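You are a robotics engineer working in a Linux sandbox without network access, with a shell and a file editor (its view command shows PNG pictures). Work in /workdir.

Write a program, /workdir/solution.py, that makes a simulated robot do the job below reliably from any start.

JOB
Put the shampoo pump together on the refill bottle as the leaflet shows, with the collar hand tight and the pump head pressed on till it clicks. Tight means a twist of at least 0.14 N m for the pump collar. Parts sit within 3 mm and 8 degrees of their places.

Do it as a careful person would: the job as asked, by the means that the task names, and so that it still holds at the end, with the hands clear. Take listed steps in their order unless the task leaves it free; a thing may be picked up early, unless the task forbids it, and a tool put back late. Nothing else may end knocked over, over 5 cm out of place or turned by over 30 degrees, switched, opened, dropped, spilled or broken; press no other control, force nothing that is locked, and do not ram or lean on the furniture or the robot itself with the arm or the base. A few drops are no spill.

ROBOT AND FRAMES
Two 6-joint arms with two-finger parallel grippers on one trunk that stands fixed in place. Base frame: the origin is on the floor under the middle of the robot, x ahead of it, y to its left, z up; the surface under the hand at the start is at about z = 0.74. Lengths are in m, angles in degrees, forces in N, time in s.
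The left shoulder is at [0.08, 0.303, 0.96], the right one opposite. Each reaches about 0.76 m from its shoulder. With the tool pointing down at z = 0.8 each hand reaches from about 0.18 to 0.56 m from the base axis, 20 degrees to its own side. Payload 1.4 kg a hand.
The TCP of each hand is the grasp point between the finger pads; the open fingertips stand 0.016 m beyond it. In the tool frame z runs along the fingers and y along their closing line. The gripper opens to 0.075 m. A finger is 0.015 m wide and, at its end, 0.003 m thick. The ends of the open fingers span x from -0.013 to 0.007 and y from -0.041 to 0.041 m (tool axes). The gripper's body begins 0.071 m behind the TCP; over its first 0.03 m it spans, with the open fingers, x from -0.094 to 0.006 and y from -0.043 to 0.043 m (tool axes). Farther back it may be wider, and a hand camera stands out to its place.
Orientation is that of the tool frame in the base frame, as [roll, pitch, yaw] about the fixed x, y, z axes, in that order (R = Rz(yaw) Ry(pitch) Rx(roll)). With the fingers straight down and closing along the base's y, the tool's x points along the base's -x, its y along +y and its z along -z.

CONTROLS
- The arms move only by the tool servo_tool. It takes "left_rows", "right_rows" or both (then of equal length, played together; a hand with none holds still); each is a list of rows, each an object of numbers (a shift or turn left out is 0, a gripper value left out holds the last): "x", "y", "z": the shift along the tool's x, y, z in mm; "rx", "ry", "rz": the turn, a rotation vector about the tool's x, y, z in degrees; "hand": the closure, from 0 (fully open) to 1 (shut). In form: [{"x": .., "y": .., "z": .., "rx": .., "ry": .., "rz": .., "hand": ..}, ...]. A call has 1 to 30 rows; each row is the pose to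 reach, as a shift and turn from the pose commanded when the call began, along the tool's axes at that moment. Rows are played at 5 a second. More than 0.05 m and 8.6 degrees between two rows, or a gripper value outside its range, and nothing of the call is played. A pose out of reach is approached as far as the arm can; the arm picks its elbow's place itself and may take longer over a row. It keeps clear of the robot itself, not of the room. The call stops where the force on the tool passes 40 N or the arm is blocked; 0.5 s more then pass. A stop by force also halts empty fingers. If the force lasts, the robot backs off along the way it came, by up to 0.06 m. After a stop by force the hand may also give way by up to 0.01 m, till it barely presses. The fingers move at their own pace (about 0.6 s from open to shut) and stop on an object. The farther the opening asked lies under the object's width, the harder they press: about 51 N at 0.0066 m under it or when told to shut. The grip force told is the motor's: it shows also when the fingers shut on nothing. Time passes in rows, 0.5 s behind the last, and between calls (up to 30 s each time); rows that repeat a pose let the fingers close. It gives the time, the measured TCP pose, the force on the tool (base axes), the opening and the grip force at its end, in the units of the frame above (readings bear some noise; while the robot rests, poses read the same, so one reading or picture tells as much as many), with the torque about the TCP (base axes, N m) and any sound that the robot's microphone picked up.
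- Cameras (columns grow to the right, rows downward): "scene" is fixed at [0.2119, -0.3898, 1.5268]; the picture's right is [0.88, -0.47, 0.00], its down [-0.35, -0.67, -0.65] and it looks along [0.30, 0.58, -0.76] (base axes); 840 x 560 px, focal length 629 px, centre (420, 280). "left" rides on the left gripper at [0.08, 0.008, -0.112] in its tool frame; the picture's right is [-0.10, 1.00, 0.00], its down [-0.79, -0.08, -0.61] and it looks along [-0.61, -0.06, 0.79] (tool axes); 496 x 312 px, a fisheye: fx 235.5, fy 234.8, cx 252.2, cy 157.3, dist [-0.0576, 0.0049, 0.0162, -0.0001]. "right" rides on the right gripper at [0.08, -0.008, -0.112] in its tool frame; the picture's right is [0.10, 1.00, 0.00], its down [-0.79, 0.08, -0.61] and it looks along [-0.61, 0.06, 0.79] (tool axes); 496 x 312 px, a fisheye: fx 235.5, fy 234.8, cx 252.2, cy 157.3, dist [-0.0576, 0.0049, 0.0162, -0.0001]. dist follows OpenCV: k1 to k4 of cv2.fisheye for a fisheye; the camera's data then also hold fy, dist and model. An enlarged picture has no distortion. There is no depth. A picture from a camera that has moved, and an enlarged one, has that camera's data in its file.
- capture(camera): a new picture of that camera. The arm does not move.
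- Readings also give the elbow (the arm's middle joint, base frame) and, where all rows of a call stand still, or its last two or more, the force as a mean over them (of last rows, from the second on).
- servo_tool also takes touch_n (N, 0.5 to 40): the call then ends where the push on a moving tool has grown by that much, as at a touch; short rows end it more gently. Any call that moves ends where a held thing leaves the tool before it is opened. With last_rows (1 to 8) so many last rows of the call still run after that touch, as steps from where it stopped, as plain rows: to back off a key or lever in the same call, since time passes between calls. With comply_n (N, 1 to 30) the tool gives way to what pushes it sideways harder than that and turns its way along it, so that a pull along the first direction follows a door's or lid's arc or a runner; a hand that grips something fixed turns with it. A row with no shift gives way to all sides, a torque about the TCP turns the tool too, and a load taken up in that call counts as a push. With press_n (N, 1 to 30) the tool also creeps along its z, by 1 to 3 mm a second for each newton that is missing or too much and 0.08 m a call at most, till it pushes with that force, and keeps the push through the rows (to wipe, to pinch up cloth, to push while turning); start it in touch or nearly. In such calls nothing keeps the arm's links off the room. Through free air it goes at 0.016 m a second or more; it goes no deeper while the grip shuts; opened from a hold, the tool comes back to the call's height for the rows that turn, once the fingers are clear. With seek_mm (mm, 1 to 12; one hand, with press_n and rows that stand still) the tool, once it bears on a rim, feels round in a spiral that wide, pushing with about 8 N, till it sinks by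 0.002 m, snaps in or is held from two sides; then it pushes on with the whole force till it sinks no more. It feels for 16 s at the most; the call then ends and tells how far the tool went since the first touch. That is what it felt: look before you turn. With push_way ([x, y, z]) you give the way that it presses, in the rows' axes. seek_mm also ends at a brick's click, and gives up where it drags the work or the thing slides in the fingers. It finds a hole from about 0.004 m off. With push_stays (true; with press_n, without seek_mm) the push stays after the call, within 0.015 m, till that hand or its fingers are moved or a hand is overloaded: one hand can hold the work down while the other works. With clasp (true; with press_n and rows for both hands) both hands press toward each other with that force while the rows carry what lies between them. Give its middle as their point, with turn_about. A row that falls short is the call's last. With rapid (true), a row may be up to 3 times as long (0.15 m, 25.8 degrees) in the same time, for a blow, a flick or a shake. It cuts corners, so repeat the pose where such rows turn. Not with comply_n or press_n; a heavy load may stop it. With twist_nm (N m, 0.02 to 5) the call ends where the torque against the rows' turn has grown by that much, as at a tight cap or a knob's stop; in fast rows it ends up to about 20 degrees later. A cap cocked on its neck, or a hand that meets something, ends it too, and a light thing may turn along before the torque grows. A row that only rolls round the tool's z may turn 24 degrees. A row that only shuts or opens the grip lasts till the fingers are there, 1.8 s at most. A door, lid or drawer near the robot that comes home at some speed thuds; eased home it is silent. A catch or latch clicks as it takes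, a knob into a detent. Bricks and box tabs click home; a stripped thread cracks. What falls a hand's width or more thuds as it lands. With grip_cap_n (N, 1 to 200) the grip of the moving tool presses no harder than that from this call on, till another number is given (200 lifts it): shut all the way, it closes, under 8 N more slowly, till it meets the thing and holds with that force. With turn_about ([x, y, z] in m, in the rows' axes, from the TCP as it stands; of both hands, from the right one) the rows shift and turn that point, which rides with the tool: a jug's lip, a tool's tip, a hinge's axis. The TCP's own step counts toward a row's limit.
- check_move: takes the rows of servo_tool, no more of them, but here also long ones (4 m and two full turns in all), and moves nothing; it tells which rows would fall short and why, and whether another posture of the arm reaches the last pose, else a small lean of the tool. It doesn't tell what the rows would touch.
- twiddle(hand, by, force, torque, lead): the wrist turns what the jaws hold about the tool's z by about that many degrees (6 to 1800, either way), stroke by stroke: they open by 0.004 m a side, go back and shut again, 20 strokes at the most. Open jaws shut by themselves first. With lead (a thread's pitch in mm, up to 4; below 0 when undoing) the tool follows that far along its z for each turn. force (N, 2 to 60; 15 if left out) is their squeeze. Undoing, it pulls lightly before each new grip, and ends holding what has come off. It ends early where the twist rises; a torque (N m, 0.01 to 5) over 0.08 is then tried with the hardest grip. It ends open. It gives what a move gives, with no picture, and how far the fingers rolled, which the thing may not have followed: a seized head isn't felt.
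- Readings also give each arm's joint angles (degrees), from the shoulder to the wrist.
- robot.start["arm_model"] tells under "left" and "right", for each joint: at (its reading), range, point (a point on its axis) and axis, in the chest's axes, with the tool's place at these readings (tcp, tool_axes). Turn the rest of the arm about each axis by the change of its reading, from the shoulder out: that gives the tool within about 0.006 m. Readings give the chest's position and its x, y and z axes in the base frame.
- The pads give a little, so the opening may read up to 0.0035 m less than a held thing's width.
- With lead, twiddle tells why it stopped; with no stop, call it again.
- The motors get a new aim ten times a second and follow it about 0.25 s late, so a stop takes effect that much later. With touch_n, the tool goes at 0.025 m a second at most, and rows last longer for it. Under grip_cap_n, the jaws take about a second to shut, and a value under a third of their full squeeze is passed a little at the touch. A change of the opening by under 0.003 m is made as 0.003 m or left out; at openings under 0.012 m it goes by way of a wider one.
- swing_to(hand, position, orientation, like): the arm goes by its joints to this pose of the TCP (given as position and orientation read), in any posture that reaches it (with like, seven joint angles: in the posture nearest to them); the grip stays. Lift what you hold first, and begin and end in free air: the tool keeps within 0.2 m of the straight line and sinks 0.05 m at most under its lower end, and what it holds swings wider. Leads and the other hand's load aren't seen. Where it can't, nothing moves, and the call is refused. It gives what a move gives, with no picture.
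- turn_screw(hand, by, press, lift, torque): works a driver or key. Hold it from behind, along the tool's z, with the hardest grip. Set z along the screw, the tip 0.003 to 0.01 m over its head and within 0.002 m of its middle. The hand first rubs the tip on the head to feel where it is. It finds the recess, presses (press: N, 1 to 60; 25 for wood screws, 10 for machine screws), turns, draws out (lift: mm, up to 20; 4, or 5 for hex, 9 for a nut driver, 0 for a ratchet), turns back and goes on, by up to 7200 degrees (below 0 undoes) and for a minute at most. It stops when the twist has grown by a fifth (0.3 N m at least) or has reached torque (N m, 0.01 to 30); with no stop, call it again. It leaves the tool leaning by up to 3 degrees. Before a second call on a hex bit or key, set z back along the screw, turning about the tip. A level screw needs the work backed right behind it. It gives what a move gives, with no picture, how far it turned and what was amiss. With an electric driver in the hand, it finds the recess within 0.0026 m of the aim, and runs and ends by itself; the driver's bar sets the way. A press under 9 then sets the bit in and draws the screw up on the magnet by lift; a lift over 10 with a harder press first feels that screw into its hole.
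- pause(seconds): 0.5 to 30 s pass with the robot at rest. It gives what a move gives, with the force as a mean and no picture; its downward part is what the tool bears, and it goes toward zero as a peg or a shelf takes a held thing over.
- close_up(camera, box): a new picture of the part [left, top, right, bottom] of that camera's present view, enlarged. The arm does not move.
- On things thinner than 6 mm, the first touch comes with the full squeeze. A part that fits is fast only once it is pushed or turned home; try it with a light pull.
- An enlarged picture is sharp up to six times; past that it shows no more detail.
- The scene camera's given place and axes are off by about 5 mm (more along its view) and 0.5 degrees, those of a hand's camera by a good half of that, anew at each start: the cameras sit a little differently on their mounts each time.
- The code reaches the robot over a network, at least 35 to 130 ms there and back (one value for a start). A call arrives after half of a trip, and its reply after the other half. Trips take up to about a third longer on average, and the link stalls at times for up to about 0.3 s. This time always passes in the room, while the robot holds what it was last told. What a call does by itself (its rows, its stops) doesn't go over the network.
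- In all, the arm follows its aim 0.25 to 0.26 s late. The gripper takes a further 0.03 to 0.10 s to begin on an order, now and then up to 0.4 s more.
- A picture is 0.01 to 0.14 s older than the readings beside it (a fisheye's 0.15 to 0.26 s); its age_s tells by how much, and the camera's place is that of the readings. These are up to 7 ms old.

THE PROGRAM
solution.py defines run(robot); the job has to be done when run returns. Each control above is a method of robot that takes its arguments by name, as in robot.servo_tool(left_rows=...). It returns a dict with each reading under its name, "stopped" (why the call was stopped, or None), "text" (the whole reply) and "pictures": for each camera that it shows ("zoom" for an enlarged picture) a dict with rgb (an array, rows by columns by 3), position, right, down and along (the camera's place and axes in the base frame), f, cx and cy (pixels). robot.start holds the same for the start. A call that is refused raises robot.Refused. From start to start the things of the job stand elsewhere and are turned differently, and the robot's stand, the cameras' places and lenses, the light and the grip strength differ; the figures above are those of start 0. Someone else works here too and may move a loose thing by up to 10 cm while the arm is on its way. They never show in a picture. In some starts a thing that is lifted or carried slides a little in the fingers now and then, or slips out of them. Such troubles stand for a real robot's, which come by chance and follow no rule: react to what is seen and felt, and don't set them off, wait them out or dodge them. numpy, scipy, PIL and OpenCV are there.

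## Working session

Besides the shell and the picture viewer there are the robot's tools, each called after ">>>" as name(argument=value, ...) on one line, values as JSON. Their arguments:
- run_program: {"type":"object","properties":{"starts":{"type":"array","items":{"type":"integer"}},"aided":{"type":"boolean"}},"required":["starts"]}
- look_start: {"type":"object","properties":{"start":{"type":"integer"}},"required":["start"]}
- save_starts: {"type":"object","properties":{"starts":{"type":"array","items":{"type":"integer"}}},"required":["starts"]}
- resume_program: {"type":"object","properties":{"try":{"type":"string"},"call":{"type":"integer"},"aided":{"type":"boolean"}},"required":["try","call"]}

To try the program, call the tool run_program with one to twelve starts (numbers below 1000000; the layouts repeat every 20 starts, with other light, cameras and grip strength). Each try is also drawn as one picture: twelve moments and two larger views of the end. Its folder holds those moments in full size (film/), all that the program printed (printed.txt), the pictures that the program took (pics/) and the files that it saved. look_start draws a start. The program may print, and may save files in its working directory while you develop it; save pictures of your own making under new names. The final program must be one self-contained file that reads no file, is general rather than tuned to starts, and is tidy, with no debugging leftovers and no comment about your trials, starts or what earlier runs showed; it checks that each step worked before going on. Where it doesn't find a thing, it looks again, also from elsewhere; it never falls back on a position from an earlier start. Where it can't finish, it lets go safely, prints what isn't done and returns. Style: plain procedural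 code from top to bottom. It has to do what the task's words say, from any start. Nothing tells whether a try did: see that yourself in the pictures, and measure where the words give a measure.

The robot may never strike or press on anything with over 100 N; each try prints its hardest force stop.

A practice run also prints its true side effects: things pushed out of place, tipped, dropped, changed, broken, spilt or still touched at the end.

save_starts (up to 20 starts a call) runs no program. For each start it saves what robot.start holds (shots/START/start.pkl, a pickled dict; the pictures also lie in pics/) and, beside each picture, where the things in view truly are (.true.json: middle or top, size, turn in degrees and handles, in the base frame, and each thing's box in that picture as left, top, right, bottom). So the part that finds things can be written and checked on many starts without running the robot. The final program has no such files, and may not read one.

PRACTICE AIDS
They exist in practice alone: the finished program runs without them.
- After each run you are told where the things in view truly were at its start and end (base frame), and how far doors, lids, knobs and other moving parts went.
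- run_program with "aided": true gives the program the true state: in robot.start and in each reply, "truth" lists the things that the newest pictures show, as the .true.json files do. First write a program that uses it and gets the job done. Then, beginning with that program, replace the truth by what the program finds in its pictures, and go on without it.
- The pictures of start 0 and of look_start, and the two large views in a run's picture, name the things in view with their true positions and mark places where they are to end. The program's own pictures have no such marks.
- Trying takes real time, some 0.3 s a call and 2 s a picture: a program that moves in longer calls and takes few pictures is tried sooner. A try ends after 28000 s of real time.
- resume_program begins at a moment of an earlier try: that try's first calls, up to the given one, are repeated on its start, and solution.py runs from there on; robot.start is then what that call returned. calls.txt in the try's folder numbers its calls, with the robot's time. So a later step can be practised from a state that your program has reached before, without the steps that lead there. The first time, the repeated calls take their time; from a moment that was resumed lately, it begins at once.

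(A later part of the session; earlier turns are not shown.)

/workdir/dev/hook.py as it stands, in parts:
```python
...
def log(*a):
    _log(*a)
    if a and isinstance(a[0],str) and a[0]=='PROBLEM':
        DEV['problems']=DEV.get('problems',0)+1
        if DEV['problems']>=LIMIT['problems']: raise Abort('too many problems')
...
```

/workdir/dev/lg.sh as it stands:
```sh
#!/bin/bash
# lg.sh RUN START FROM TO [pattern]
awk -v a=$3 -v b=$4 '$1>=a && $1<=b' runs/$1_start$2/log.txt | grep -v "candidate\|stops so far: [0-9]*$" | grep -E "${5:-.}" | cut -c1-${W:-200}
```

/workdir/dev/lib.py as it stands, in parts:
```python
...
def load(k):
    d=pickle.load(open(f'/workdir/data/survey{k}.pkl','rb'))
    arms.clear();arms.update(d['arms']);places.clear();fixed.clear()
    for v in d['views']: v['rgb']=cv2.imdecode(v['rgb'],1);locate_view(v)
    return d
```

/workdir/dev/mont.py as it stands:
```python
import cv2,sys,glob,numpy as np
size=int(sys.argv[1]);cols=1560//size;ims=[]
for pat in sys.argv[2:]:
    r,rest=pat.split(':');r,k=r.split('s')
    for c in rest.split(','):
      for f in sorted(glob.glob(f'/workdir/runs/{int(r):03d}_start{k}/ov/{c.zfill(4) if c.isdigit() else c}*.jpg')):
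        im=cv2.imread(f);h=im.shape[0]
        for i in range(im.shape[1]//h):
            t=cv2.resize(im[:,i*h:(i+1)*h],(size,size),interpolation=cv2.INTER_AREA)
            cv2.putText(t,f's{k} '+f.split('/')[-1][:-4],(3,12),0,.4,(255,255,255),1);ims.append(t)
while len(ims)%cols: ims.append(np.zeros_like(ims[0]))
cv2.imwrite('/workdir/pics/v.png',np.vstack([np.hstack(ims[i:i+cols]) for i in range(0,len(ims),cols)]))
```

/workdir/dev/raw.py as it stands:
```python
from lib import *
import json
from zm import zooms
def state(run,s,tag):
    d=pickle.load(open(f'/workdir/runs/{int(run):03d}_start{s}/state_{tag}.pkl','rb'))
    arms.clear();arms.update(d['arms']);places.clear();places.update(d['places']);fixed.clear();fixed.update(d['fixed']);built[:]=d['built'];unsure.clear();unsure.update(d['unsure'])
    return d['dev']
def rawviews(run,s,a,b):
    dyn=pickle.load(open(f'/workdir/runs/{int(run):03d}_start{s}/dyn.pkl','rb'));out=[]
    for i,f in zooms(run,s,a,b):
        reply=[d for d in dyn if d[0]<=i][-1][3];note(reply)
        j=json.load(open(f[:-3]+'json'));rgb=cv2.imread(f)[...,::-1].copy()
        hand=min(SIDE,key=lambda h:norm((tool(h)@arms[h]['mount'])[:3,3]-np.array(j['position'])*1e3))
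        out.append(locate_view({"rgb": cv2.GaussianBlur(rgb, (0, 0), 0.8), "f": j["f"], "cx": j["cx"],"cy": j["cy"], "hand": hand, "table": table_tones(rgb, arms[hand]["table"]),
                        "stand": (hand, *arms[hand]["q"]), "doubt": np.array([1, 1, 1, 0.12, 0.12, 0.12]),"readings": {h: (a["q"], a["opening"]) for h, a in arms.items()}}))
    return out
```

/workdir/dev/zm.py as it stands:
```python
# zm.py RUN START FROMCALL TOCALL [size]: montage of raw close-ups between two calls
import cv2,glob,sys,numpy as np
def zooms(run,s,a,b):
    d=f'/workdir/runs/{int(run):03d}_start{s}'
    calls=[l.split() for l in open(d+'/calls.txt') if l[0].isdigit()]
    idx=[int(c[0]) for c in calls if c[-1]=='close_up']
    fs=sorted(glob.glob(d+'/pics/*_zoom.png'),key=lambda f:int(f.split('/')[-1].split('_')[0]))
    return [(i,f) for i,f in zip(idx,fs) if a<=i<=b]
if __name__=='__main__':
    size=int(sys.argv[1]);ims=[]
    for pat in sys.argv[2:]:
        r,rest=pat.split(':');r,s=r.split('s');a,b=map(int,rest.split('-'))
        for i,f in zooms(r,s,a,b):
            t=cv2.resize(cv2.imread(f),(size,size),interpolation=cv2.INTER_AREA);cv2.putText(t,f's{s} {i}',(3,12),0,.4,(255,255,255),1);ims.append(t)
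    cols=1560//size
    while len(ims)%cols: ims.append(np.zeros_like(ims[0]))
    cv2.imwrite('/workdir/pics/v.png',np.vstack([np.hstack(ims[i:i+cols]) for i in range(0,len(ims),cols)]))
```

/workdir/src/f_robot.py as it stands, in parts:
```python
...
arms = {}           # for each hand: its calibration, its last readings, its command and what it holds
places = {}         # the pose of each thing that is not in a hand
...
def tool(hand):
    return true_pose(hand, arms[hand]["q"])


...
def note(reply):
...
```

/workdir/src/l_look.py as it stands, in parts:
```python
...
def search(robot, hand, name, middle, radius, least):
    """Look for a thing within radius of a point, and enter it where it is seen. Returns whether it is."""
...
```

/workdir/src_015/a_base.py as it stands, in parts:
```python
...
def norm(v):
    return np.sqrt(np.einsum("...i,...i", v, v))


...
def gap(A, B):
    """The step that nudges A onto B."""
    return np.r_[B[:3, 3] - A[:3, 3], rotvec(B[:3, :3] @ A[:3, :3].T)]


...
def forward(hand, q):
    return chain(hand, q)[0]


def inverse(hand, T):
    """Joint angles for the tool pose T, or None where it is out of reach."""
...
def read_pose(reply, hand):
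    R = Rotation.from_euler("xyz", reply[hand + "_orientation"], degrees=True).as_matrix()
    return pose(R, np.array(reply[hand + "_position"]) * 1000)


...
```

```bash
cd /workdir; cat src/j_plan.py | sed -n 1,351p
```

```text
# ---------------------------------------------------------------- keeping clear

LIMBS = [solid("white", blocks=[stud(radius, -30, length + 30, 0, 0)], spacing=100)
         for radius, length in ((48, UPPER_ARM), (45, FOREARM), (40, WRIST), (33, 70))]
GIVE = 3.0  # fingertips may come this much closer to the table and the boards than to anything else
BOUNDS = np.array([[60, -560, TABLE - GIVE], [760, 700, 1500]])
REST = np.array([5.0, 9, 105, 80, 90, 0])


def joints(hand, q):
    """Where the shoulder, the elbow, the two wrist joints and the wrist's motor are."""
    _, points, axes = chain(hand, q + arms[hand]["offset"])
    return at(arms[hand]["base"], [*points[1:5], points[4] + 62 * SIDE[hand] * axes[4]])


def limbs(hand, q, margin):
    ends = joints(hand, q)
    return [(body, pose(tipping(UP, b - a), a), margin) for body, a, b in zip(LIMBS, ends, ends[1:])]


def arm_bodies(hand, q, opening, margin=7.0):
    T = true_pose(hand, q)
    return gripper(T, opening, margin) + [(CAMERA, T, margin)] + limbs(hand, q, margin)


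def things(*skipped):
    """The bodies that stand in the way, leaving out the named ones."""
    return [(BODIES[name], shift(z=-GIVE * (name in BOARDS)) @ T, 0)
            for name, T in places.items() if name not in skipped] + list(fixed.values())


def obstacles(hand, *skipped):
    """What a hand has to keep clear of, leaving out the named things."""
    other = OTHER[hand]
    loads = [(BODIES[name], tool(other) @ H, 0) for name, H in arms[other]["holds"].items() if name not in skipped]
    return things(*skipped) + loads + arm_bodies(other, arms[other]["q"], arms[other]["opening"])


def shell(*openings):
    """Points on a gripper whose jaws stand at these openings."""
    fingers = np.vstack([FINGER_SKIN + [0, opening / 2, 0] for opening in openings])
    return np.vstack([fingers, fingers * [1, -1, 1], PALM_SKIN])


def room(points, bodies, spare=0.0, most=8.0):
    """The least distance, up to most, from points to bodies, less what each point is to have to spare."""
    spare, columns = spare + np.zeros(len(points)), points.T.copy()
    low, high = (columns - spare).min(1), (columns + spare).max(1)
    for body, T, margin in bodies:
        middle, reach = at(T, body["middle"]), abs(T[:3, :3]) @ body["half"] + margin + max(most, 0)
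        if (middle - reach < high).all() and (middle + reach > low).all():
            near = (abs(columns - middle[:, None]) - reach[:, None]).max(0) < spare
            if near.any():
                most = min(most, (distance(body, at(inv(T), points[near])) - spare[near]).min() - margin)
    return most


def clearance(hand, q, points, bodies, most=8.0):
    """The room round an arm at q that carries these points. Those far from the fingertips need more of it."""
    T, ends = true_pose(hand, q), joints(hand, q)
    spare = 0.035 * np.hypot(points[:, 0], points[:, 2] - 12)
    points = at(T, points)
    columns = points.T.copy()
    most = min(most, *((columns - spare).min(1) - BOUNDS[0]), *(BOUNDS[1] - columns.max(1)))
    most = min(most, ends[:, 2].min() - 46 - TABLE)
    if abs(q[3]) > 70 or abs(q[4] - 90) > 45:
        most = room(at(T, CAMERA_BLOCKS[1]), limbs(hand, q, -15)[:3], 0, most)
    if most > 0:
        most = room(points, bodies, spare, most)
    return room(np.vstack([np.linspace(ends[1], ends[2], 7), ends[3:]]), bodies, 50, most)


def laden(hand):
    """Points on a gripper and on what it holds."""
    loads = [at(H, BODIES[name]["skin"]) for name, H in arms[hand]["holds"].items()]
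    return np.vstack([shell(arms[hand]["opening"]), *loads])


def raised(T, away):
    return shift(z=away) @ T


def drawn(T, away):
    """The jaws at T, drawn back along the fingers."""
    return T @ shift(z=-away)


def backed(T, away):
    """The jaws at T, drawn back as nearly upward as can be without a move along their closing line."""
    return shift(*away * unit(UP - T[:3, 1] * T[2, 1])) @ T


def route(hand, goal, berth):
    """Joint angles to pass through on a way to the goal that gives everything this berth, or None."""
    start, points, bodies, rng = arms[hand]["q"], laden(hand), obstacles(hand), np.random.default_rng(0)
    ends = [(true_pose(hand, q)[:3, 3], clearance(hand, q, points, bodies, 20) - 1.5) for q in (start, goal)]

    def passable(q):
        p = true_pose(hand, q)[:3, 3]
        return clearance(hand, q, points, bodies, 20) > min(berth, *(free + berth * norm(p - end) / 160
                                                                         for end, free in ends))

    @functools.cache
    def clear(i, j):
        rows = sweep(hand, nodes[i], nodes[j], 0.6)
        return all(passable(rows[k]) for k in rng.permutation(len(rows)))

    nodes = [start, goal]
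    if clear(0, 1):
        return [goal]
    extra = [joints_for(hand, back(true_pose(hand, q), away))
             for q in nodes for away in (30, 70, 120) for back in (raised, drawn)]
    extra += [q + [swing, 0, 0, 0, 0, 0] for q in nodes for swing in (-15, 15)]
    extra += [start + (goal - start) * t - [0, back, 0, 0, 0, 0] for t in (0, 0.5, 1) for back in (8, 20)] + [REST]
    extra += [start + (goal - start) * rng.random() + rng.normal([0, -10, 0, 0, 0, 0], 20) for _ in range(50)]
    nodes += [q for q in extra if q is not None and (q > LOW + 2).all() and (q < HIGH - 2).all() and passable(q)]
    effort = norm((np.array(nodes)[:, None] - nodes) * [1, 1, 1, 0.6, 0.5, 0.4]) + 5
    ways = [list(itertools.pairwise((0, *via, 1))) for count in (1, 2, 3)
            for via in itertools.permutations(range(2, min(len(nodes), 70 if count < 3 else 22)), count)]
    for way in sorted(ways, key=lambda way: sum(effort[leg] for leg in way)):
        if all(clear(*leg) for leg in (way[0], way[-1], *way)):
            return [nodes[j] for _, j in way]
    return None


# ---------------------------------------------------------------- choosing grasps

FORCE = {"bottle": 35, "seal": 8, "barrel": 25, "ball": 8, "spring": 25, "piston": 12, "collar": 20, "head": 25}
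# Where a thing may be taken: the height on it, its width there, and how far out on the fingers.
SPOTS = {"bottle": [(113, 37, 8)], "seal": [(8.5, 37, 12)], "ball": [(6.5, 13, 11.5)], "spring": [(23, 17.8, 10)],
         "barrel": [(88, 24.5, 7), (96, 24.5, 7), (103, 24.5, 7), (104, 24.5, 9.5), (109, 24.5, 8),
                    (127, 26, 12)],
         "piston": [(41, 11.8, 11.5)], "collar": [(22, 45.8, 7)], "head": [(17.5, 28, 10)]}
# Where it may also be taken to be passed on to the other hand.
PASSING_SPOTS = {"seal": [(3.5, 31.2, 13)], "barrel": [(81, 24.5, 9)], "ball": [], "spring": [(7, 17.8, 10)],
                 "piston": [(20, 11.8, 11.5)], "collar": [(12, 45.8, 7)], "head": [(5, 20.8, 11.5)]}
# For each part: what it is lined up with; the heights of its foot over the bottle's foot at which it begins to fit
# closely, at which it may be let go at the most, and at which it comes to rest; and how far off it still goes in.
Seat = collections.namedtuple("Seat", "base entry drop height play")
SEATS = {"seal": Seat("bottle", 122, 120.5, 116, 2.1), "barrel": Seat("seal", 58, 52, 8, 4),
         "ball": Seat("barrel", 139, 144, 80.5, 4), "spring": Seat("barrel", 139, 134, 95, 1),
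         "piston": Seat("barrel", 139, 130, 125, 2), "collar": Seat("barrel", 131, 122, 117, 1.7),
         "head": Seat("piston", 175, 172, 171, 1.9)}
OVER_PISTON = Seat("piston", 143, 140, 137, 1.7)  # the collar finds the piston, which may lean, before the barrel
SNAPPED = Seat("barrel", 139, 166.5, 164, 1)  # the head when it is pressed home
TIGHT = 108.0  # the height of the collar's foot when it is screwed home
AZIMUTHS = np.arange(0, 360, 15)
# A hand, the pose of its jaws in a thing's frame, the thing's width there, and how wide the jaws open for it.
Grasp = collections.namedtuple("Grasp", "hand pose width opening")


def stack_top():
    return max(at(places[name], BODIES[name]["skin"])[:, 2].max() for name in built)


def free_hands():
    return [hand for hand in SIDE if not arms[hand]["holds"]]


def grip_pose(height, lean, out):
    """The jaws in a thing's frame, closing across its axis and leaning from it."""
    return shift(z=height) @ ry(180 + lean) @ shift(1, 0, -out)


def hover(name):
    """How far back from its grasp the jaws wait, clear of a thing."""
    return 85.0 if name == "bottle" and "piston" in built else 50.0


def strain(q):
    """A penalty for joint angles close to their ends, or with the arm stretched out."""
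    return ramp(np.minimum(q - LOW, HIGH - q), 14, 2).sum() + 2 * ramp(q[2], 55, 25)


def rating(hand, poses, points, bodies, least):
    """The room that a hand has through these poses, up to 8, less its strain; -99 where that is under least."""
    free, postures = 8, []
    for T in poses[::-1]:
        postures.append(joints_for(hand, T, 3))
        if postures[-1] is None:
            return -99
    for q in postures[::-1]:
        if (free := clearance(hand, q, points, bodies, free)) < least:
            return -99
    return free - max(map(strain, postures))


def lowest(name, G, width):
    """The lowest height to which a part held at G can be brought, with room for the jaws to open."""
    points, bodies = shell(width + 0.6, width + 7), [(BODIES[part], places[part], 0) for part in built]
    heights = np.arange(SEATS[name].height, SEATS[name].drop + 15, 1.5)
    return next((z for z in heights if room(at(places["bottle"] @ shift(z=z) @ G, points), bodies) > -0.6), np.inf)


def grasps(name, spots, leans):
    """The grasps that a thing's own shape allows: the jaws in its frame at azimuth 0, the width, and the azimuths."""
    own = [(BODIES[part], inv(places[name]) @ places[part], 0) for part in (built if name in built else [name])]
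    for (height, width, out), lean in itertools.product(spots, leans):
        G, points = grip_pose(height, lean, out), shell(width + 4)
        fits = [room(at(rz(a) @ G, points), own) > 1.6 for a in (AZIMUTHS if name in ("head", "bottle") else [0])]
        if any(fits):
            yield G, width, np.broadcast_to(fits, AZIMUTHS.shape)


def exposure(points, eye, bodies):
    """The share of the points that an eye sees past the bodies."""
    seen = np.ones(len(points), bool)
    for body, T, margin in bodies:
        seen[seen] = ~hidden(points[seen], eye, body, T, min(margin, 2))
    return seen.mean()


def in_sight(name, T, camera):
    """How much of a thing at T a camera sees past the post."""
    return exposure(at(T, BODIES[name]["skin"][::4]), camera[:3, 3], [(POST, places[BOARDS[0]], -1)])


def ways_to_take(hand, name, T, G, width, allowed, least):
    """For each azimuth, how well a hand can take a thing at T, and how wide it should open for it."""
    bodies, results = obstacles(hand, *(built if name in built else [name])), []
    for azimuth, allow in zip(AZIMUTHS, allowed):
        best, P = (-99, 0), T @ rz(azimuth) @ G
        if allow and P[2, 2] < -0.25 and joints_for(hand, P, 3) is not None:
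            poses = [backed(P, away) for away in (0, 12, 28, hover(name))]
            for play in (8, 5.5, 3.5):
                if best[0] < play - 1:
                    opening = min(width + 2 * play, OPEN)
                    value = rating(hand, poses, shell(opening, width), bodies, least)
                    if value > best[0]:
                        own = room(np.vstack([at(P, shell(opening)) for P in poses[:3]]), [(BODIES[name], T, 0)])
                        best = max(best, (min(value, own) if own > 2 else -99, opening))
            if best[0] > -50:
                best = best[0] - 5 * (1 - in_sight(name, T, poses[-1] @ arms[hand]["mount"])), best[1]
        results.append(best)
    return np.array(results).T


def ways_to_leave(hand, name, goal, G, width, spare=2.4):
    """For each azimuth, how well a hand can bring a thing down to its goal and leave it there.

    The other hand can watch best along the closing line of the jaws, so that should run sideways.
    """
    low, high = 0, hover(name)
    if name in SEATS:
        if (height := lowest(name, G, width)) > max(SEATS[name].drop - spare, SEATS[name].height):
            return np.full(len(AZIMUTHS), -99.0)
        low, high = height - SEATS[name].height, stack_top() + 12 - goal[2, 3]
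    bodies, points = things(name, *built), shell(width + 20)
    heights = (low, (low + high) / 2, max(high, low + 30))
    return np.array([rating(hand, [raised(T, up) for up in heights], points, bodies, 4) + 2.5 * abs(T[1, 1])
                     for T in (goal @ rz(azimuth) @ G for azimuth in AZIMUTHS)]) - low / 10 - 3 * (1 + G[2, 2])


def stances(name):
    """The poses that a lying thing may be taken to have: the spring is the same at both ends."""
    return [places[name]] + [places[name] @ shift(z=2 * BODIES[name]["middle"][2]) @ rx(180)] * (name == "spring")


def choose_grasp(name, goal, least):
    """The best grasp for taking a thing straight to a goal, with its rating and the stance that it goes with."""
    options, keyed = [(-99, None, None)], name in ("head", "bottle")
    spots = [(places["collar"][2, 3] - TABLE + 18, 45.8, 8)] if name in built and "collar" in built else SPOTS[name]
    for (G, width, allowed), hand, T in itertools.product(grasps(name, spots, range(-110, 111, 10)), free_hands(),
                                                          stances(name)):
        here, openings = ways_to_take(hand, name, T, G, width, allowed, least)
        if here.max() > -50:
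            there = ways_to_leave(hand, name, goal, G, width)
            score = here + (there if keyed else there.max())
            k = score.argmax()
            options.append((score[k], Grasp(hand, rz(AZIMUTHS[k]) @ G, width, openings[k]), T))
    return max(options, key=lambda option: option[0])


def meeting_poses(hand, rng):
    """Easy poses of a hand in the free air between the two arms."""
    poses = [pose(R, rng.uniform([290, -130, 900], [470, 130, 1080])) for R in Rotation.random(2500, rng).as_matrix()]
    return [T for T in poses if joints_for(hand, T, 12) is not None]


def meeting(name, giving, taking, poses):
    """The best of these poses for one hand to hold a thing out to the other, with its rating."""
    giver, taker, step, options = giving.hand, taking.hand, inv(giving.pose) @ taking.pose, [(-99, None)]
    carried = np.vstack([shell(giving.width + 14), at(inv(giving.pose), BODIES[name]["skin"])])
    for T in [T for T in poses if joints_for(taker, T @ step, 10) is not None][:12]:
        first, second = joints_for(giver, T), joints_for(taker, T @ step)
        bodies = things(name) + [(body, P, 15) for body, P, _ in things(name)]
        given = rating(giver, [T, drawn(T, 50)], carried, bodies + limbs(taker, second, 15), 4)
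        taken = rating(taker, [T @ step, drawn(T @ step, 50)], shell(taking.opening), bodies + limbs(giver, first, 15), 4)
        options.append((given + taken - (norm(first - REST) + norm(second - REST)) / 60, T))
    return max(options, key=lambda option: option[0])


def choose_handover(name, goal, least):
    """The best way to take a thing in one hand and pass it to the other, which brings it to the goal.

    Returns its rating, the first grasp, the stance that it goes with, and the meeting pose with the second grasp.
    """
    rng, pairs = np.random.default_rng(0), []
    takers = {hand: [] for hand in SIDE}
    for (G, width, allowed), hand in itertools.product(grasps(name, SPOTS[name], range(-110, 111, 10)), SIDE):
        there = ways_to_leave(hand, name, goal, G, width)
        there = np.where(allowed, there if name == "head" else there.max(), -99)
        takers[hand] += [(value, Grasp(hand, rz(azimuth) @ G, width, width + 16))
                         for value, azimuth in zip(there, AZIMUTHS) if value > -50]
    loose = list(grasps(name, SPOTS[name] + PASSING_SPOTS[name], range(-180, 180, 15)))
    for (G, width, allowed), hand, T in itertools.product(loose, SIDE, stances(name)):
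        for here, opening, azimuth in zip(*ways_to_take(hand, name, T, G, width, allowed, least), AZIMUTHS):
            if here > -50:
                giving = Grasp(hand, rz(azimuth) @ G, width, opening)
                pairs += [(here + there + rng.normal(0, 2), here + there, giving, taking, T)
                          for there, taking in takers[OTHER[hand]]]
    poses, options = {hand: meeting_poses(hand, rng) for hand in SIDE}, [(-99, None, None, None)]
    for _, value, giving, taking, T in sorted(pairs, key=lambda pair: -pair[0])[:3000]:
        bodies = gripper(giving.pose, giving.width + 10, 6) + gripper(giving.pose, giving.width, 6)
        points = at(taking.pose, shell(taking.opening, taking.width))
        free = room(points, bodies + [(CAMERA, giving.pose, 6)])
        if free > 2 and room(at(drawn(taking.pose, 20), shell(taking.opening)), bodies) > 2:
            ease_of_it, P = meeting(name, giving, taking, poses[giving.hand])
            options.append((value + 1.5 * free + ease_of_it, giving, T, (P, taking)))
            if sum(option[0] > -50 for option in options) > 30:
                break
    return max(options, key=lambda option: option[0])


def collar_grip(azimuth):
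    """The pose of the jaws that turn the collar, at an azimuth in the base frame."""
    return pose(rz(azimuth), (*places["bottle"][:2, 3], places["collar"][2, 3])) @ grip_pose(25, 0, 9)


def choose_hold():
    """How one hand holds the bottle while the other turns the collar.

    Returns a rating, the grasp on the bottle, and the azimuths from which and to which a stroke may go.
    """
    foot, azimuths, options = places["bottle"][:3, 3], np.arange(0, 720, 10), [(-99, None, 0, 0)]
    for hand, height, lean, azimuth in itertools.product(SIDE, (81, 76, 71), (76, 73, 70, 67), range(0, 360, 5)):
        T = pose(rz(azimuth), foot) @ grip_pose(height, lean, 10)
        held = rating(hand, [backed(T, away) for away in (0, 40, 85)], shell(OPEN), things(*built), 1)
        if held > -50:
            bodies = things(*built) + arm_bodies(hand, joints_for(hand, T), 57)
            ok = [rating(OTHER[hand], [shift(z=up) @ collar_grip(a) for up in (TIGHT - SEATS["collar"].height, 40)],
                         shell(62), bodies, 3) > -50 for a in azimuths[:36]] * 2
            runs = [[a for a, _ in run] for good, run in itertools.groupby(zip(azimuths, ok), lambda x: x[1]) if good]
            run = max(runs, key=len, default=[0])
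            span, middle = min(run[-1] - run[0], 160), (run[0] + run[-1]) / 2
            if span >= 30:
                options.append((held + span / 10, Grasp(hand, inv(places["bottle"]) @ T, 57.2, OPEN),
                                middle + span / 2, middle - span / 2))
    return max(options, key=lambda option: option[0])
```

```bash
cd /workdir; for s in 33 36; do echo "=== $s"; grep -E "TRUTH (collar|head|piston)" runs/015_start$s/log.txt | tail -14 | cut -c1-130; done; grep -c . /dev/null; cd dev; cat > w3.py <<'E'
from raw import *
for f in sorted(glob.glob('/workdir/runs/*/dyn.pkl')):
    try: dyn=pickle.load(open(f,'rb'))
    except Exception as e: continue
    for d in dyn:
        if len(d)==4 and 'blocked' in str(d[3].get('stopped')):
            hand='left' if 'left hand' in d[3]['stopped'] else 'right'
            q=inverse(hand,read_pose(d[3],hand));cmd=d[2][hand]
            if q is None or cmd is None: continue
            g=gap(forward(hand,q),forward(hand,cmd))
            print(f[14:26],d[0],'err q',cmd-q,'|%.1f| |%.1f|'%(norm(g[:3]),norm(g[3:])),d[3]['stopped'][:30])
E
python3 w3.py
```

```text
=== 33
532 905s    TRUTH piston [391.   6. 889.] tilt 3 yaw 26.00 z [124. 175.] age 0 err [4.79 0.93 4.19] tilt 2.11 
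535 907s    TRUTH head [394. -11. 920.] tilt 1 yaw -76.00 z [168. 193.] age 0 
535 907s    TRUTH piston [391.   6. 889.] tilt 4 yaw 26.00 z [123. 175.] age 0 err [4.79 0.93 4.19] tilt 2.11 
538 908s    TRUTH head [394. -11. 916.] tilt 0 yaw -75.00 z [164. 189.] age 0 
538 908s    TRUTH piston [390.   6. 889.] tilt 5 yaw 26.00 z [123. 175.] age 0 err [5.79 0.93 4.19] tilt 2.11 
541 909s    TRUTH head [394. -11. 916.] tilt 1 yaw -75.00 z [164. 189.] age 0 
541 909s    TRUTH piston [390.   6. 889.] tilt 5 yaw 26.00 z [123. 175.] age 0 err [5.79 0.93 4.19] tilt 2.11 
544 911s    TRUTH head [394. -11. 916.] tilt 1 yaw -75.00 z [164. 188.] age 0 
544 911s    TRUTH piston [391.   6. 889.] tilt 5 yaw 26.00 z [123. 175.] age 0 err [4.79 0.93 4.19] tilt 2.11 
548 913s    TRUTH head [395. -10. 917.] tilt 1 yaw -75.00 z [165. 189.] age 0 
548 913s    TRUTH piston [391.   6. 890.] tilt 4 yaw 26.00 z [124. 176.] age 0 err [4.79 0.93 3.19] tilt 2.11 
551 914s    TRUTH head [395. -10. 917.] tilt 1 yaw -75.00 z [164. 190.] age 0 
551 914s    TRUTH piston [391.   7. 890.] tilt 4 yaw 26.00 z [124. 176.] age 0 err [ 4.79 -0.07  3.19] tilt 2.11 
556 918s    TRUTH head [393. -13. 916.] tilt 6 yaw -75.00 z [161. 191.] age 0 err [ 4.77 -0.21  2.3 ] tilt 5.62 
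=== 36
500 878s    TRUTH piston [401.   4. 890.] tilt 2 yaw 128.00 z [124. 175.] age 0 err [1.22 3.85 0.14] tilt 1.11 
503 880s    TRUTH head [403. -13. 921.] tilt 1 yaw -83.00 z [169. 194.] age 0 
503 880s    TRUTH piston [401.   4. 890.] tilt 3 yaw 128.00 z [124. 175.] age 0 err [1.22 3.85 0.14] tilt 1.11 
506 881s    TRUTH head [402. -15. 917.] tilt 1 yaw -83.00 z [164. 189.] age 0 
506 881s    TRUTH piston [400.   3. 889.] tilt 6 yaw 128.00 z [123. 175.] age 0 err [2.22 4.85 1.14] tilt 1.11 
509 882s    TRUTH head [402. -15. 916.] tilt 1 yaw -83.00 z [164. 189.] age 0 
509 882s    TRUTH piston [401.   3. 889.] tilt 6 yaw 128.00 z [123. 175.] age 0 err [1.22 4.85 1.14] tilt 1.11 
512 883s    TRUTH head [402. -15. 916.] tilt 1 yaw -83.00 z [163. 188.] age 0 
512 883s    TRUTH piston [400.   3. 889.] tilt 7 yaw 128.00 z [123. 175.] age 0 err [2.22 4.85 1.14] tilt 1.11 
516 886s    TRUTH head [402. -14. 917.] tilt 1 yaw -83.00 z [164. 189.] age 0 
516 886s    TRUTH piston [401.   4. 890.] tilt 5 yaw 128.00 z [124. 176.] age 0 err [1.22 3.85 0.14] tilt 1.11 
519 887s    TRUTH head [403. -12. 917.] tilt 1 yaw -83.00 z [164. 190.] age 0 
519 887s    TRUTH piston [402.   6. 890.] tilt 5 yaw 128.00 z [124. 176.] age 0 err [0.22 1.85 0.14] tilt 1.11 
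524 891s    TRUTH head [402. -16. 916.] tilt 5 yaw -83.00 z [161. 191.] age 0 err [-0.32  2.1  -1.77] tilt 4.32 
0
012_start16/ 125 err q [ 3.25  2.17 -0.99  1.28  3.7   5.04] |10.1| |5.9| stopped in row 19 (left hand):
013_start1/d 285 err q [-1.49  1.   -6.51 -0.14  0.77 -1.63] |28.5| |7.1| stopped in row 7 (left hand): 
015_start33/ 545 err q [ -0.64  11.53   9.75   2.5  -12.09  -0.9 ] |148.0| |27.0| stopped in row 3 (right hand):
015_start36/ 513 err q [-0.34 11.53  8.76  8.36  3.25 -0.5 ] |152.2| |28.7| stopped in row 3 (right hand):
016_start50/ 541 err q [-0.25  7.7   6.25 16.64  0.73 -0.31] |149.9| |30.6| stopped in row 3 (left hand): 
```

```bash
cd /workdir; W=200 dev/lg.sh 016 50 320 366 | grep -v "compare"; echo; W=200 dev/lg.sh 016 52 300 330 | grep -v compare
```

```text
322 488s inspect collar 0.76 <[  0.3  -0.3 117.7] z[-0.01 -0.    1.  ] y-0>
322 488s inspect collar 0.76 <[  0.2  -0.4 117.6] z[-0. -0.  1.] y60>
322 488s    TRUTH collar [388.  11. 875.] tilt 0 yaw 79.00 z [117. 153.] age 0 err [0.8  1.27 1.58] tilt 0.47 
322 488s    TRUTH bottle [388.  11. 801.] tilt 0 yaw -59.00 z [  0. 122.] age 0 err [0.48 0.96 1.16] tilt 0.00 
322 488s CHECKPOINT put_on_the_collar
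324 497s hold 14.12 [left, <[-2.5  9.1 84.4] z[ 0.26 -0.93 -0.24] y-74>, 57.20, 75.00] 370.00 290.00
328 512s refit bottle 0.79 [-3.2  -5.13 -0.08  0.    0.    0.  ]
330 515s refit bottle 0.82 [-0.49 -0.62 -0.09  0.    0.    0.  ]
331 518s at grasp [-0.23  1.11 -0.25  0.61  0.25  0.12]
332 520s gripped 58.00 30.20
335 525s   off right [40.64 39.7  47.13 80.99 88.48 32.05] [41.23 48.6  45.4  81.53 88.58 32.73]
335 525s PROBLEM the right arm did not get through
336 525s REFUSED swing_to it found no way there; nothing moved
348 553s found bottle <[378.    3.3 740.6] z[ 0.   -0.01  1.  ] y135> 0.83
348 553s    TRUTH bottle [388.  11. 801.] tilt 0 yaw -59.00 z [  0. 122.] age 0 err [-1.46  0.91  0.63] tilt 0.00 
349 558s hold 14.59 [left, <[-2.5  9.1 84.4] z[ 0.26 -0.93 -0.24] y-74>, 57.20, 75.00] 380.00 290.00
353 574s refit bottle 0.82 [-1.23 -5.81  0.65  0.    0.   -0.  ]
355 577s refit bottle 0.81 [-0.55 -0.65  0.11  0.    0.   -0.  ]
356 580s at grasp [ 0.06  1.3  -1.2   0.48 -0.04  0.06]
357 582s gripped 57.70 30.20
362 587s inspect collar 0.82 <[  1.1  -1.1 115.7] z[-0.01 -0.    1.  ] y-0>
362 587s    TRUTH collar [389.   9. 875.] tilt 0 yaw 79.00 z [117. 153.] age 0 err [-0.8   3.75  1.68] tilt 0.40 
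362 587s    TRUTH bottle [388.   9. 801.] tilt 0 yaw -58.00 z [  0. 122.] age 0 err [-0.62  2.49  3.18] tilt 0.00 
364 594s opening 0.00 45.80
364 594s PROBLEM the collar is not in the hand

302 443s inspect collar 0.86 <[  0.2  -0.1 117.4] z[-0. -0.  1.] y0>
302 443s inspect collar 0.86 <[  0.2  -0.  117.5] z[-0. -0.  1.] y90>
302 443s    TRUTH collar [381.  11. 875.] tilt 0 yaw -91.00 z [117. 153.] age 0 err [-0.44  1.82  1.59] tilt 0.09 
302 443s    TRUTH bottle [381.  11. 801.] tilt 0 yaw -60.00 z [  0. 122.] age 0 err [-0.44  1.63  1.39] tilt 0.00 
302 443s CHECKPOINT put_on_the_collar
304 454s hold 14.00 [left, <[ 0.1  9.3 84.9] z[-0.01 -0.96 -0.29] y-91>, 57.20, 75.00] 350.00 290.00
308 468s refit bottle 0.75 [-1.69 -6.07 -0.11  0.    0.    0.  ]
310 471s refit bottle 0.82 [-0.5  -0.78  0.03  0.    0.    0.  ]
311 473s at grasp [-0.48  1.04 -2.29  0.91  0.48 -0.07]
312 476s gripped 57.70 30.30
315 480s   off right [36.28 34.9  56.42 80.73 88.84 43.19] [39.9  45.98 50.49 80.84 88.84 48.54]
315 480s PROBLEM the right arm did not get through
316 480s REFUSED swing_to it found no way there; nothing moved
328 510s found bottle <[380.9   5.9 741.4] z[ 0.   -0.01  1.  ] y132> 0.84
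328 510s    TRUTH bottle [381.  10. 801.] tilt 0 yaw -60.00 z [  0. 122.] age 0 err [-1.34  1.88  1.44] tilt 0.00 
329 516s hold 13.93 [left, <[ 6.5 -6.6 84.9] z[-0.67  0.68 -0.29] y134>, 57.20, 75.00] 350.00 290.00
```

```bash
cd /workdir/dev; cat > w4.py <<'E'
from raw import *
import re
for run,s in [(15,33),(15,36)]+[(16,s) for s in (43,44,51,41,55,58,50,52,57)]:
    dev=state(run,s,'put_on_the_collar')
    L=open(f'/workdir/runs/{run:03d}_start{s}/log.txt').read()
    dyn=pickle.load(open(f'/workdir/runs/{run:03d}_start{s}/dyn.pkl','rb'))
    for m in re.finditer(r'(\d+) \d+s hold ([\d.]+) \[(\w+), <\[.*?\] z\[(.*?)\].*\] ([\d.]+) ([\d.]+)',L):
        c=int(m[1]);g=int(re.search(r'(\d+) \d+s gripped',L[m.start():])[1])
        note([d for d in dyn if d[0]==g][0][3])
        print(s,c,m[2],m[3],places['bottle'][:2,3],'z',tool(m[3])[:3,2],'x',tool(m[3])[:3,0],m[5],m[6],arms[m[3]]['q'].round())
for s in (33,36):
    f=sorted(glob.glob(f'/workdir/runs/015_start{s}/state_*'),key=os.path.getmtime)[-1];t=pickle.load(open(f,'rb'))['dev']['truth']
    for n in ('refill bottle','piston','pump head'): print(s,n,t[n]['centre'],t[n]['tilt'],t[n]['yaw'],t[n]['call'])
E
python3 w4.py
```

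```text
33 296 15.00 right [379.6   3.7] z [ 0.83 -0.48 -0.3 ] x [ 0.25 -0.16  0.95] 70.00 0.00 [ 68.  68.  75.  57. 161. -67.]
36 299 14.56 left [384.42   5.31] z [ 0.84  0.48 -0.24] x [0.2  0.14 0.97] 360.00 290.00 [ 66.  67.  79.  56. 162. -63.]
43 382 13.00 left [380.52   7.26] z [ 0.83  0.47 -0.29] x [0.24 0.16 0.96] 340.00 290.00 [ 67.  67.  78.  62. 164. -65.]
44 375 15.00 right [379.65   4.01] z [ 0.83 -0.48 -0.29] x [ 0.25 -0.16  0.96] 70.00 0.00 [ 67.  67.  78.  58. 160. -67.]
51 357 13.42 right [379.11   3.04] z [ 0.83 -0.48 -0.29] x [ 0.25 -0.15  0.96] 70.00 10.00 [ 67.  67.  77.  59. 161. -65.]
41 341 12.36 left [378.41   0.02] z [ 0.83  0.48 -0.29] x [0.25 0.16 0.96] 350.00 290.00 [ 67.  68.  75.  63. 162. -66.]
55 300 15.00 left [383.61   0.88] z [ 0.83  0.48 -0.29] x [0.26 0.14 0.96] 360.00 290.00 [ 67.  67.  76.  57. 160. -66.]
58 387 14.00 right [380.37   2.37] z [ 0.83 -0.48 -0.29] x [ 0.25 -0.16  0.96] 70.00 10.00 [ 68.  67.  75.  61. 161. -68.]
50 324 14.12 left [379.92   3.31] z [ 0.84  0.48 -0.24] x [0.2  0.14 0.97] 370.00 290.00 [ 65.  69.  76.  62. 163. -63.]
50 349 14.59 left [379.92   3.31] z [ 0.84  0.48 -0.24] x [0.21 0.13 0.97] 380.00 290.00 [ 65.  69.  75.  64. 163. -63.]
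50 379 22.12 left [379.92   3.31] z [ 0.84  0.49 -0.24] x [0.2  0.14 0.97] 475.00 315.00 [ 65.  69.  74.  64. 163. -62.]
52 304 14.00 left [381.79   6.66] z [ 0.83  0.48 -0.29] x [0.25 0.16 0.96] 350.00 290.00 [ 65.  65.  80.  58. 160. -66.]
52 329 13.93 left [381.79   6.66] z [-0.25 -0.92 -0.29] x [-0.07 -0.28  0.96] 350.00 290.00 [ 16.  55. 103.  16.  15. 102.]
57 387 14.00 left [380.25   1.8 ] z [-0.4  -0.87 -0.29] x [-0.14 -0.25  0.96] 340.00 280.00 [19. 64. 82. 50. 17. 67.]
33 refill bottle [0.391, 0.007, 0.801] 0 -74.0 556
33 piston [0.39, 0.006, 0.89] 8 25.0 556
33 pump head [0.393, -0.013, 0.916] 6 -75.0 556
36 refill bottle [0.401, 0.005, 0.801] 0 -83.0 524
36 piston [0.401, 0.003, 0.89] 9 128.0 524
36 pump head [0.402, -0.016, 0.916] 5 -83.0 524
```

```bash
cd /workdir; W=200 dev/lg.sh 016 47 186 280 | grep -v "compare"; python3 dev/mont.py 312 "016s47:019*,020*,021*,022*"
```

```text
186 307s   lowered to <[ -0.6  -0.8 137.8] z[0.   0.01 1.  ] y60> off [ 0.05 -0.99] [0.20, 0.60, 0.70]
186 307s    TRUTH ball [381.  -1. 886.] tilt 4 yaw 61.00 z [139. 153.] age 0 
186 307s    TRUTH bottle [379.  -1. 801.] tilt 0 yaw -109.00 z [  0. 122.] age 0 err [ 0.41 -2.85  2.32] tilt 0.00 
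189 312s    TRUTH ball [378.  -1. 828.] tilt 19 yaw 50.00 z [79. 96.] age 0 err [ 1.44 -3.82 58.66] tilt 0.34 
189 312s    TRUTH bottle [379.  -1. 801.] tilt 0 yaw -109.00 z [  0. 122.] age 0 err [ 0.41 -2.85  2.32] tilt 0.00 
189 312s CHECKPOINT put_on_the_ball
196 333s found spring <[679.3 370.9 747.3] z[-0.95 -0.3  -0.  ] y-73> 0.44
202 346s found spring <[618.7 326.4 749. ] z[-0.97 -0.24 -0.  ] y104> 0.48
208 362s found spring <[590.7 319.8 745.4] z[0.98 0.21 0.  ] y102> 0.64
208 362s    TRUTH spring [605. 318. 749.] tilt 90 yaw -78.00 z [-3. 20.] age 0 err [-1.67  0.75 -3.63] tilt 90.00 
209 369s grasp spring -99 None
209 369s handover -99 None None
209 369s grasp spring 0.70 [left, <[-6.8 -1.8 30.2] z[ 0.74  0.2  -0.64] y15>, 17.80, 24.80]
213 382s    SAID servo_tool stops so far: 1, the hardest at 40 N | stopped in row 9 (left hand): the force on the tool passed its limit at 40 N (the readings are from after the stop); the commanded po
214 383s PROBLEM the left hand was stopped short
217 386s    SAID servo_tool stops so far: 1, the hardest at 40 N
218 391s    SAID servo_tool stops so far: 1, the hardest at 40 N
219 395s    SAID servo_tool stops so far: 1, the hardest at 40 N
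221 400s    SAID servo_tool stops so far: 1, the hardest at 40 N
223 404s    SAID servo_tool stops so far: 1, the hardest at 40 N
224 404s found bottle <[379.3   3.7 742. ] z[0. 0. 1.] y59> 0.79
224 404s    TRUTH bottle [379.  -1. 801.] tilt 0 yaw -109.00 z [  0. 122.] age 0 err [-2.41  1.13  1.95] tilt 0.00 
225 409s    SAID servo_tool stops so far: 1, the hardest at 40 N
225 409s grasp spring -99 None
225 409s handover -99 None None
225 409s grasp spring 0.70 [left, <[-6.8 -1.8 30.2] z[ 0.74  0.2  -0.64] y15>, 17.80, 24.80]
226 413s    SAID servo_tool stops so far: 1, the hardest at 40 N
227 417s    SAID servo_tool stops so far: 1, the hardest at 40 N
228 418s    SAID servo_tool stops so far: 1, the hardest at 40 N
229 421s    SAID servo_tool stops so far: 1, the hardest at 40 N
229 421s at grasp [-18.16  -2.89 -25.48  -0.54   4.79  -0.22]
230 422s    SAID servo_tool stops so far: 1, the hardest at 40 N
230 422s gripped 23.80 22.70
230 422s opening 23.80 17.80
230 422s PROBLEM the spring is not in the hand
233 425s    SAID servo_tool stops so far: 1, the hardest at 40 N
234 427s    SAID servo_tool stops so far: 1, the hardest at 40 N
235 432s    SAID servo_tool stops so far: 1, the hardest at 40 N
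236 435s    SAID servo_tool stops so far: 1, the hardest at 40 N
238 440s    SAID servo_tool stops so far: 1, the hardest at 40 N
240 444s    SAID servo_tool stops so far: 1, the hardest at 40 N
241 444s found bottle <[380.6   0.7 742. ] z[0.   0.01 1.  ] y92> 0.80
241 444s    TRUTH bottle [379.  -1. 801.] tilt 0 yaw -109.00 z [  0. 122.] age 0 err [-1.15 -1.82  2.03] tilt 0.00 
242 448s    SAID servo_tool stops so far: 1, the hardest at 40 N
242 448s grasp spring -99 None
242 448s handover -99 None None
242 448s grasp spring 0.70 [left, <[-6.8 -1.8 30.2] z[ 0.74  0.2  -0.64] y15>, 17.80, 24.80]
243 454s    SAID servo_tool stops so far: 1, the hardest at 40 N
244 458s    SAID servo_tool stops so far: 1, the hardest at 40 N
245 460s    SAID servo_tool stops so far: 1, the hardest at 40 N
246 462s    SAID servo_tool stops so far: 1, the hardest at 40 N
246 462s at grasp [-13.87  -2.68 -24.5   -0.32   3.61  -0.46]
247 464s    SAID servo_tool stops so far: 1, the hardest at 40 N
247 464s gripped 25.50 21.20
247 464s opening 25.50 17.80
247 464s PROBLEM the spring is not in the hand
250 466s    SAID servo_tool stops so far: 1, the hardest at 40 N
251 468s    SAID servo_tool stops so far: 1, the hardest at 40 N
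252 472s    SAID servo_tool stops so far: 1, the hardest at 40 N
253 475s    SAID servo_tool stops so far: 1, the hardest at 40 N
255 480s    SAID servo_tool stops so far: 1, the hardest at 40 N
257 484s    SAID servo_tool stops so far: 1, the hardest at 40 N
258 484s found bottle <[380.3   0.7 741.9] z[0.   0.01 1.  ] y82> 0.80
258 484s    TRUTH bottle [379.  -1. 801.] tilt 0 yaw -109.00 z [  0. 122.] age 0 err [-1.39 -1.88  1.88] tilt 0.00 
259 489s    SAID servo_tool stops so far: 1, the hardest at 40 N
259 489s grasp spring -99 None
259 489s handover -99 None None
259 489s grasp spring 0.70 [left, <[-6.8 -1.8 30.2] z[ 0.74  0.2  -0.64] y15>, 17.80, 24.80]
260 496s    SAID servo_tool stops so far: 1, the hardest at 40 N
261 500s    SAID servo_tool stops so far: 1, the hardest at 40 N
262 501s    SAID servo_tool stops so far: 1, the hardest at 40 N
263 504s    SAID servo_tool stops so far: 2, the hardest at 40 N | stopped in row 8 (left hand): the force on the tool passed its limit at 40 N (the readings are from after the stop); the commanded po
264 504s PROBLEM the left hand was stopped short
267 508s    SAID servo_tool stops so far: 2, the hardest at 40 N
268 512s    SAID servo_tool stops so far: 2, the hardest at 40 N
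269 515s    SAID servo_tool stops so far: 2, the hardest at 40 N
271 520s    SAID servo_tool stops so far: 2, the hardest at 40 N
273 525s    SAID servo_tool stops so far: 2, the hardest at 40 N
274 525s found bottle <[380.4   0.7 741.8] z[0.   0.01 1.  ] y72> 0.79
274 525s    TRUTH bottle [379.  -1. 801.] tilt 0 yaw -109.00 z [  0. 122.] age 0 err [-1.36 -1.91  1.75] tilt 0.00 
275 529s    SAID servo_tool stops so far: 2, the hardest at 40 N
275 529s grasp spring -99 None
275 529s handover -99 None None
275 529s grasp spring 0.70 [left, <[-6.8 -1.8 30.2] z[ 0.74  0.2  -0.64] y15>, 17.80, 24.80]
276 534s    SAID servo_tool stops so far: 2, the hardest at 40 N
277 538s    SAID servo_tool stops so far: 2, the hardest at 40 N
278 540s    SAID servo_tool stops so far: 2, the hardest at 40 N
279 542s    SAID servo_tool stops so far: 2, the hardest at 40 N
279 542s at grasp [-15.37  -2.58 -24.82  -0.95   3.93  -0.12]
280 544s    SAID servo_tool stops so far: 2, the hardest at 40 N
280 544s gripped 23.50 23.40
280 544s opening 23.50 17.80
280 544s PROBLEM the spring is not in the hand
280 544s Traceback (most recent call last):
280 544s real 2181.41 cpu 147.36
```

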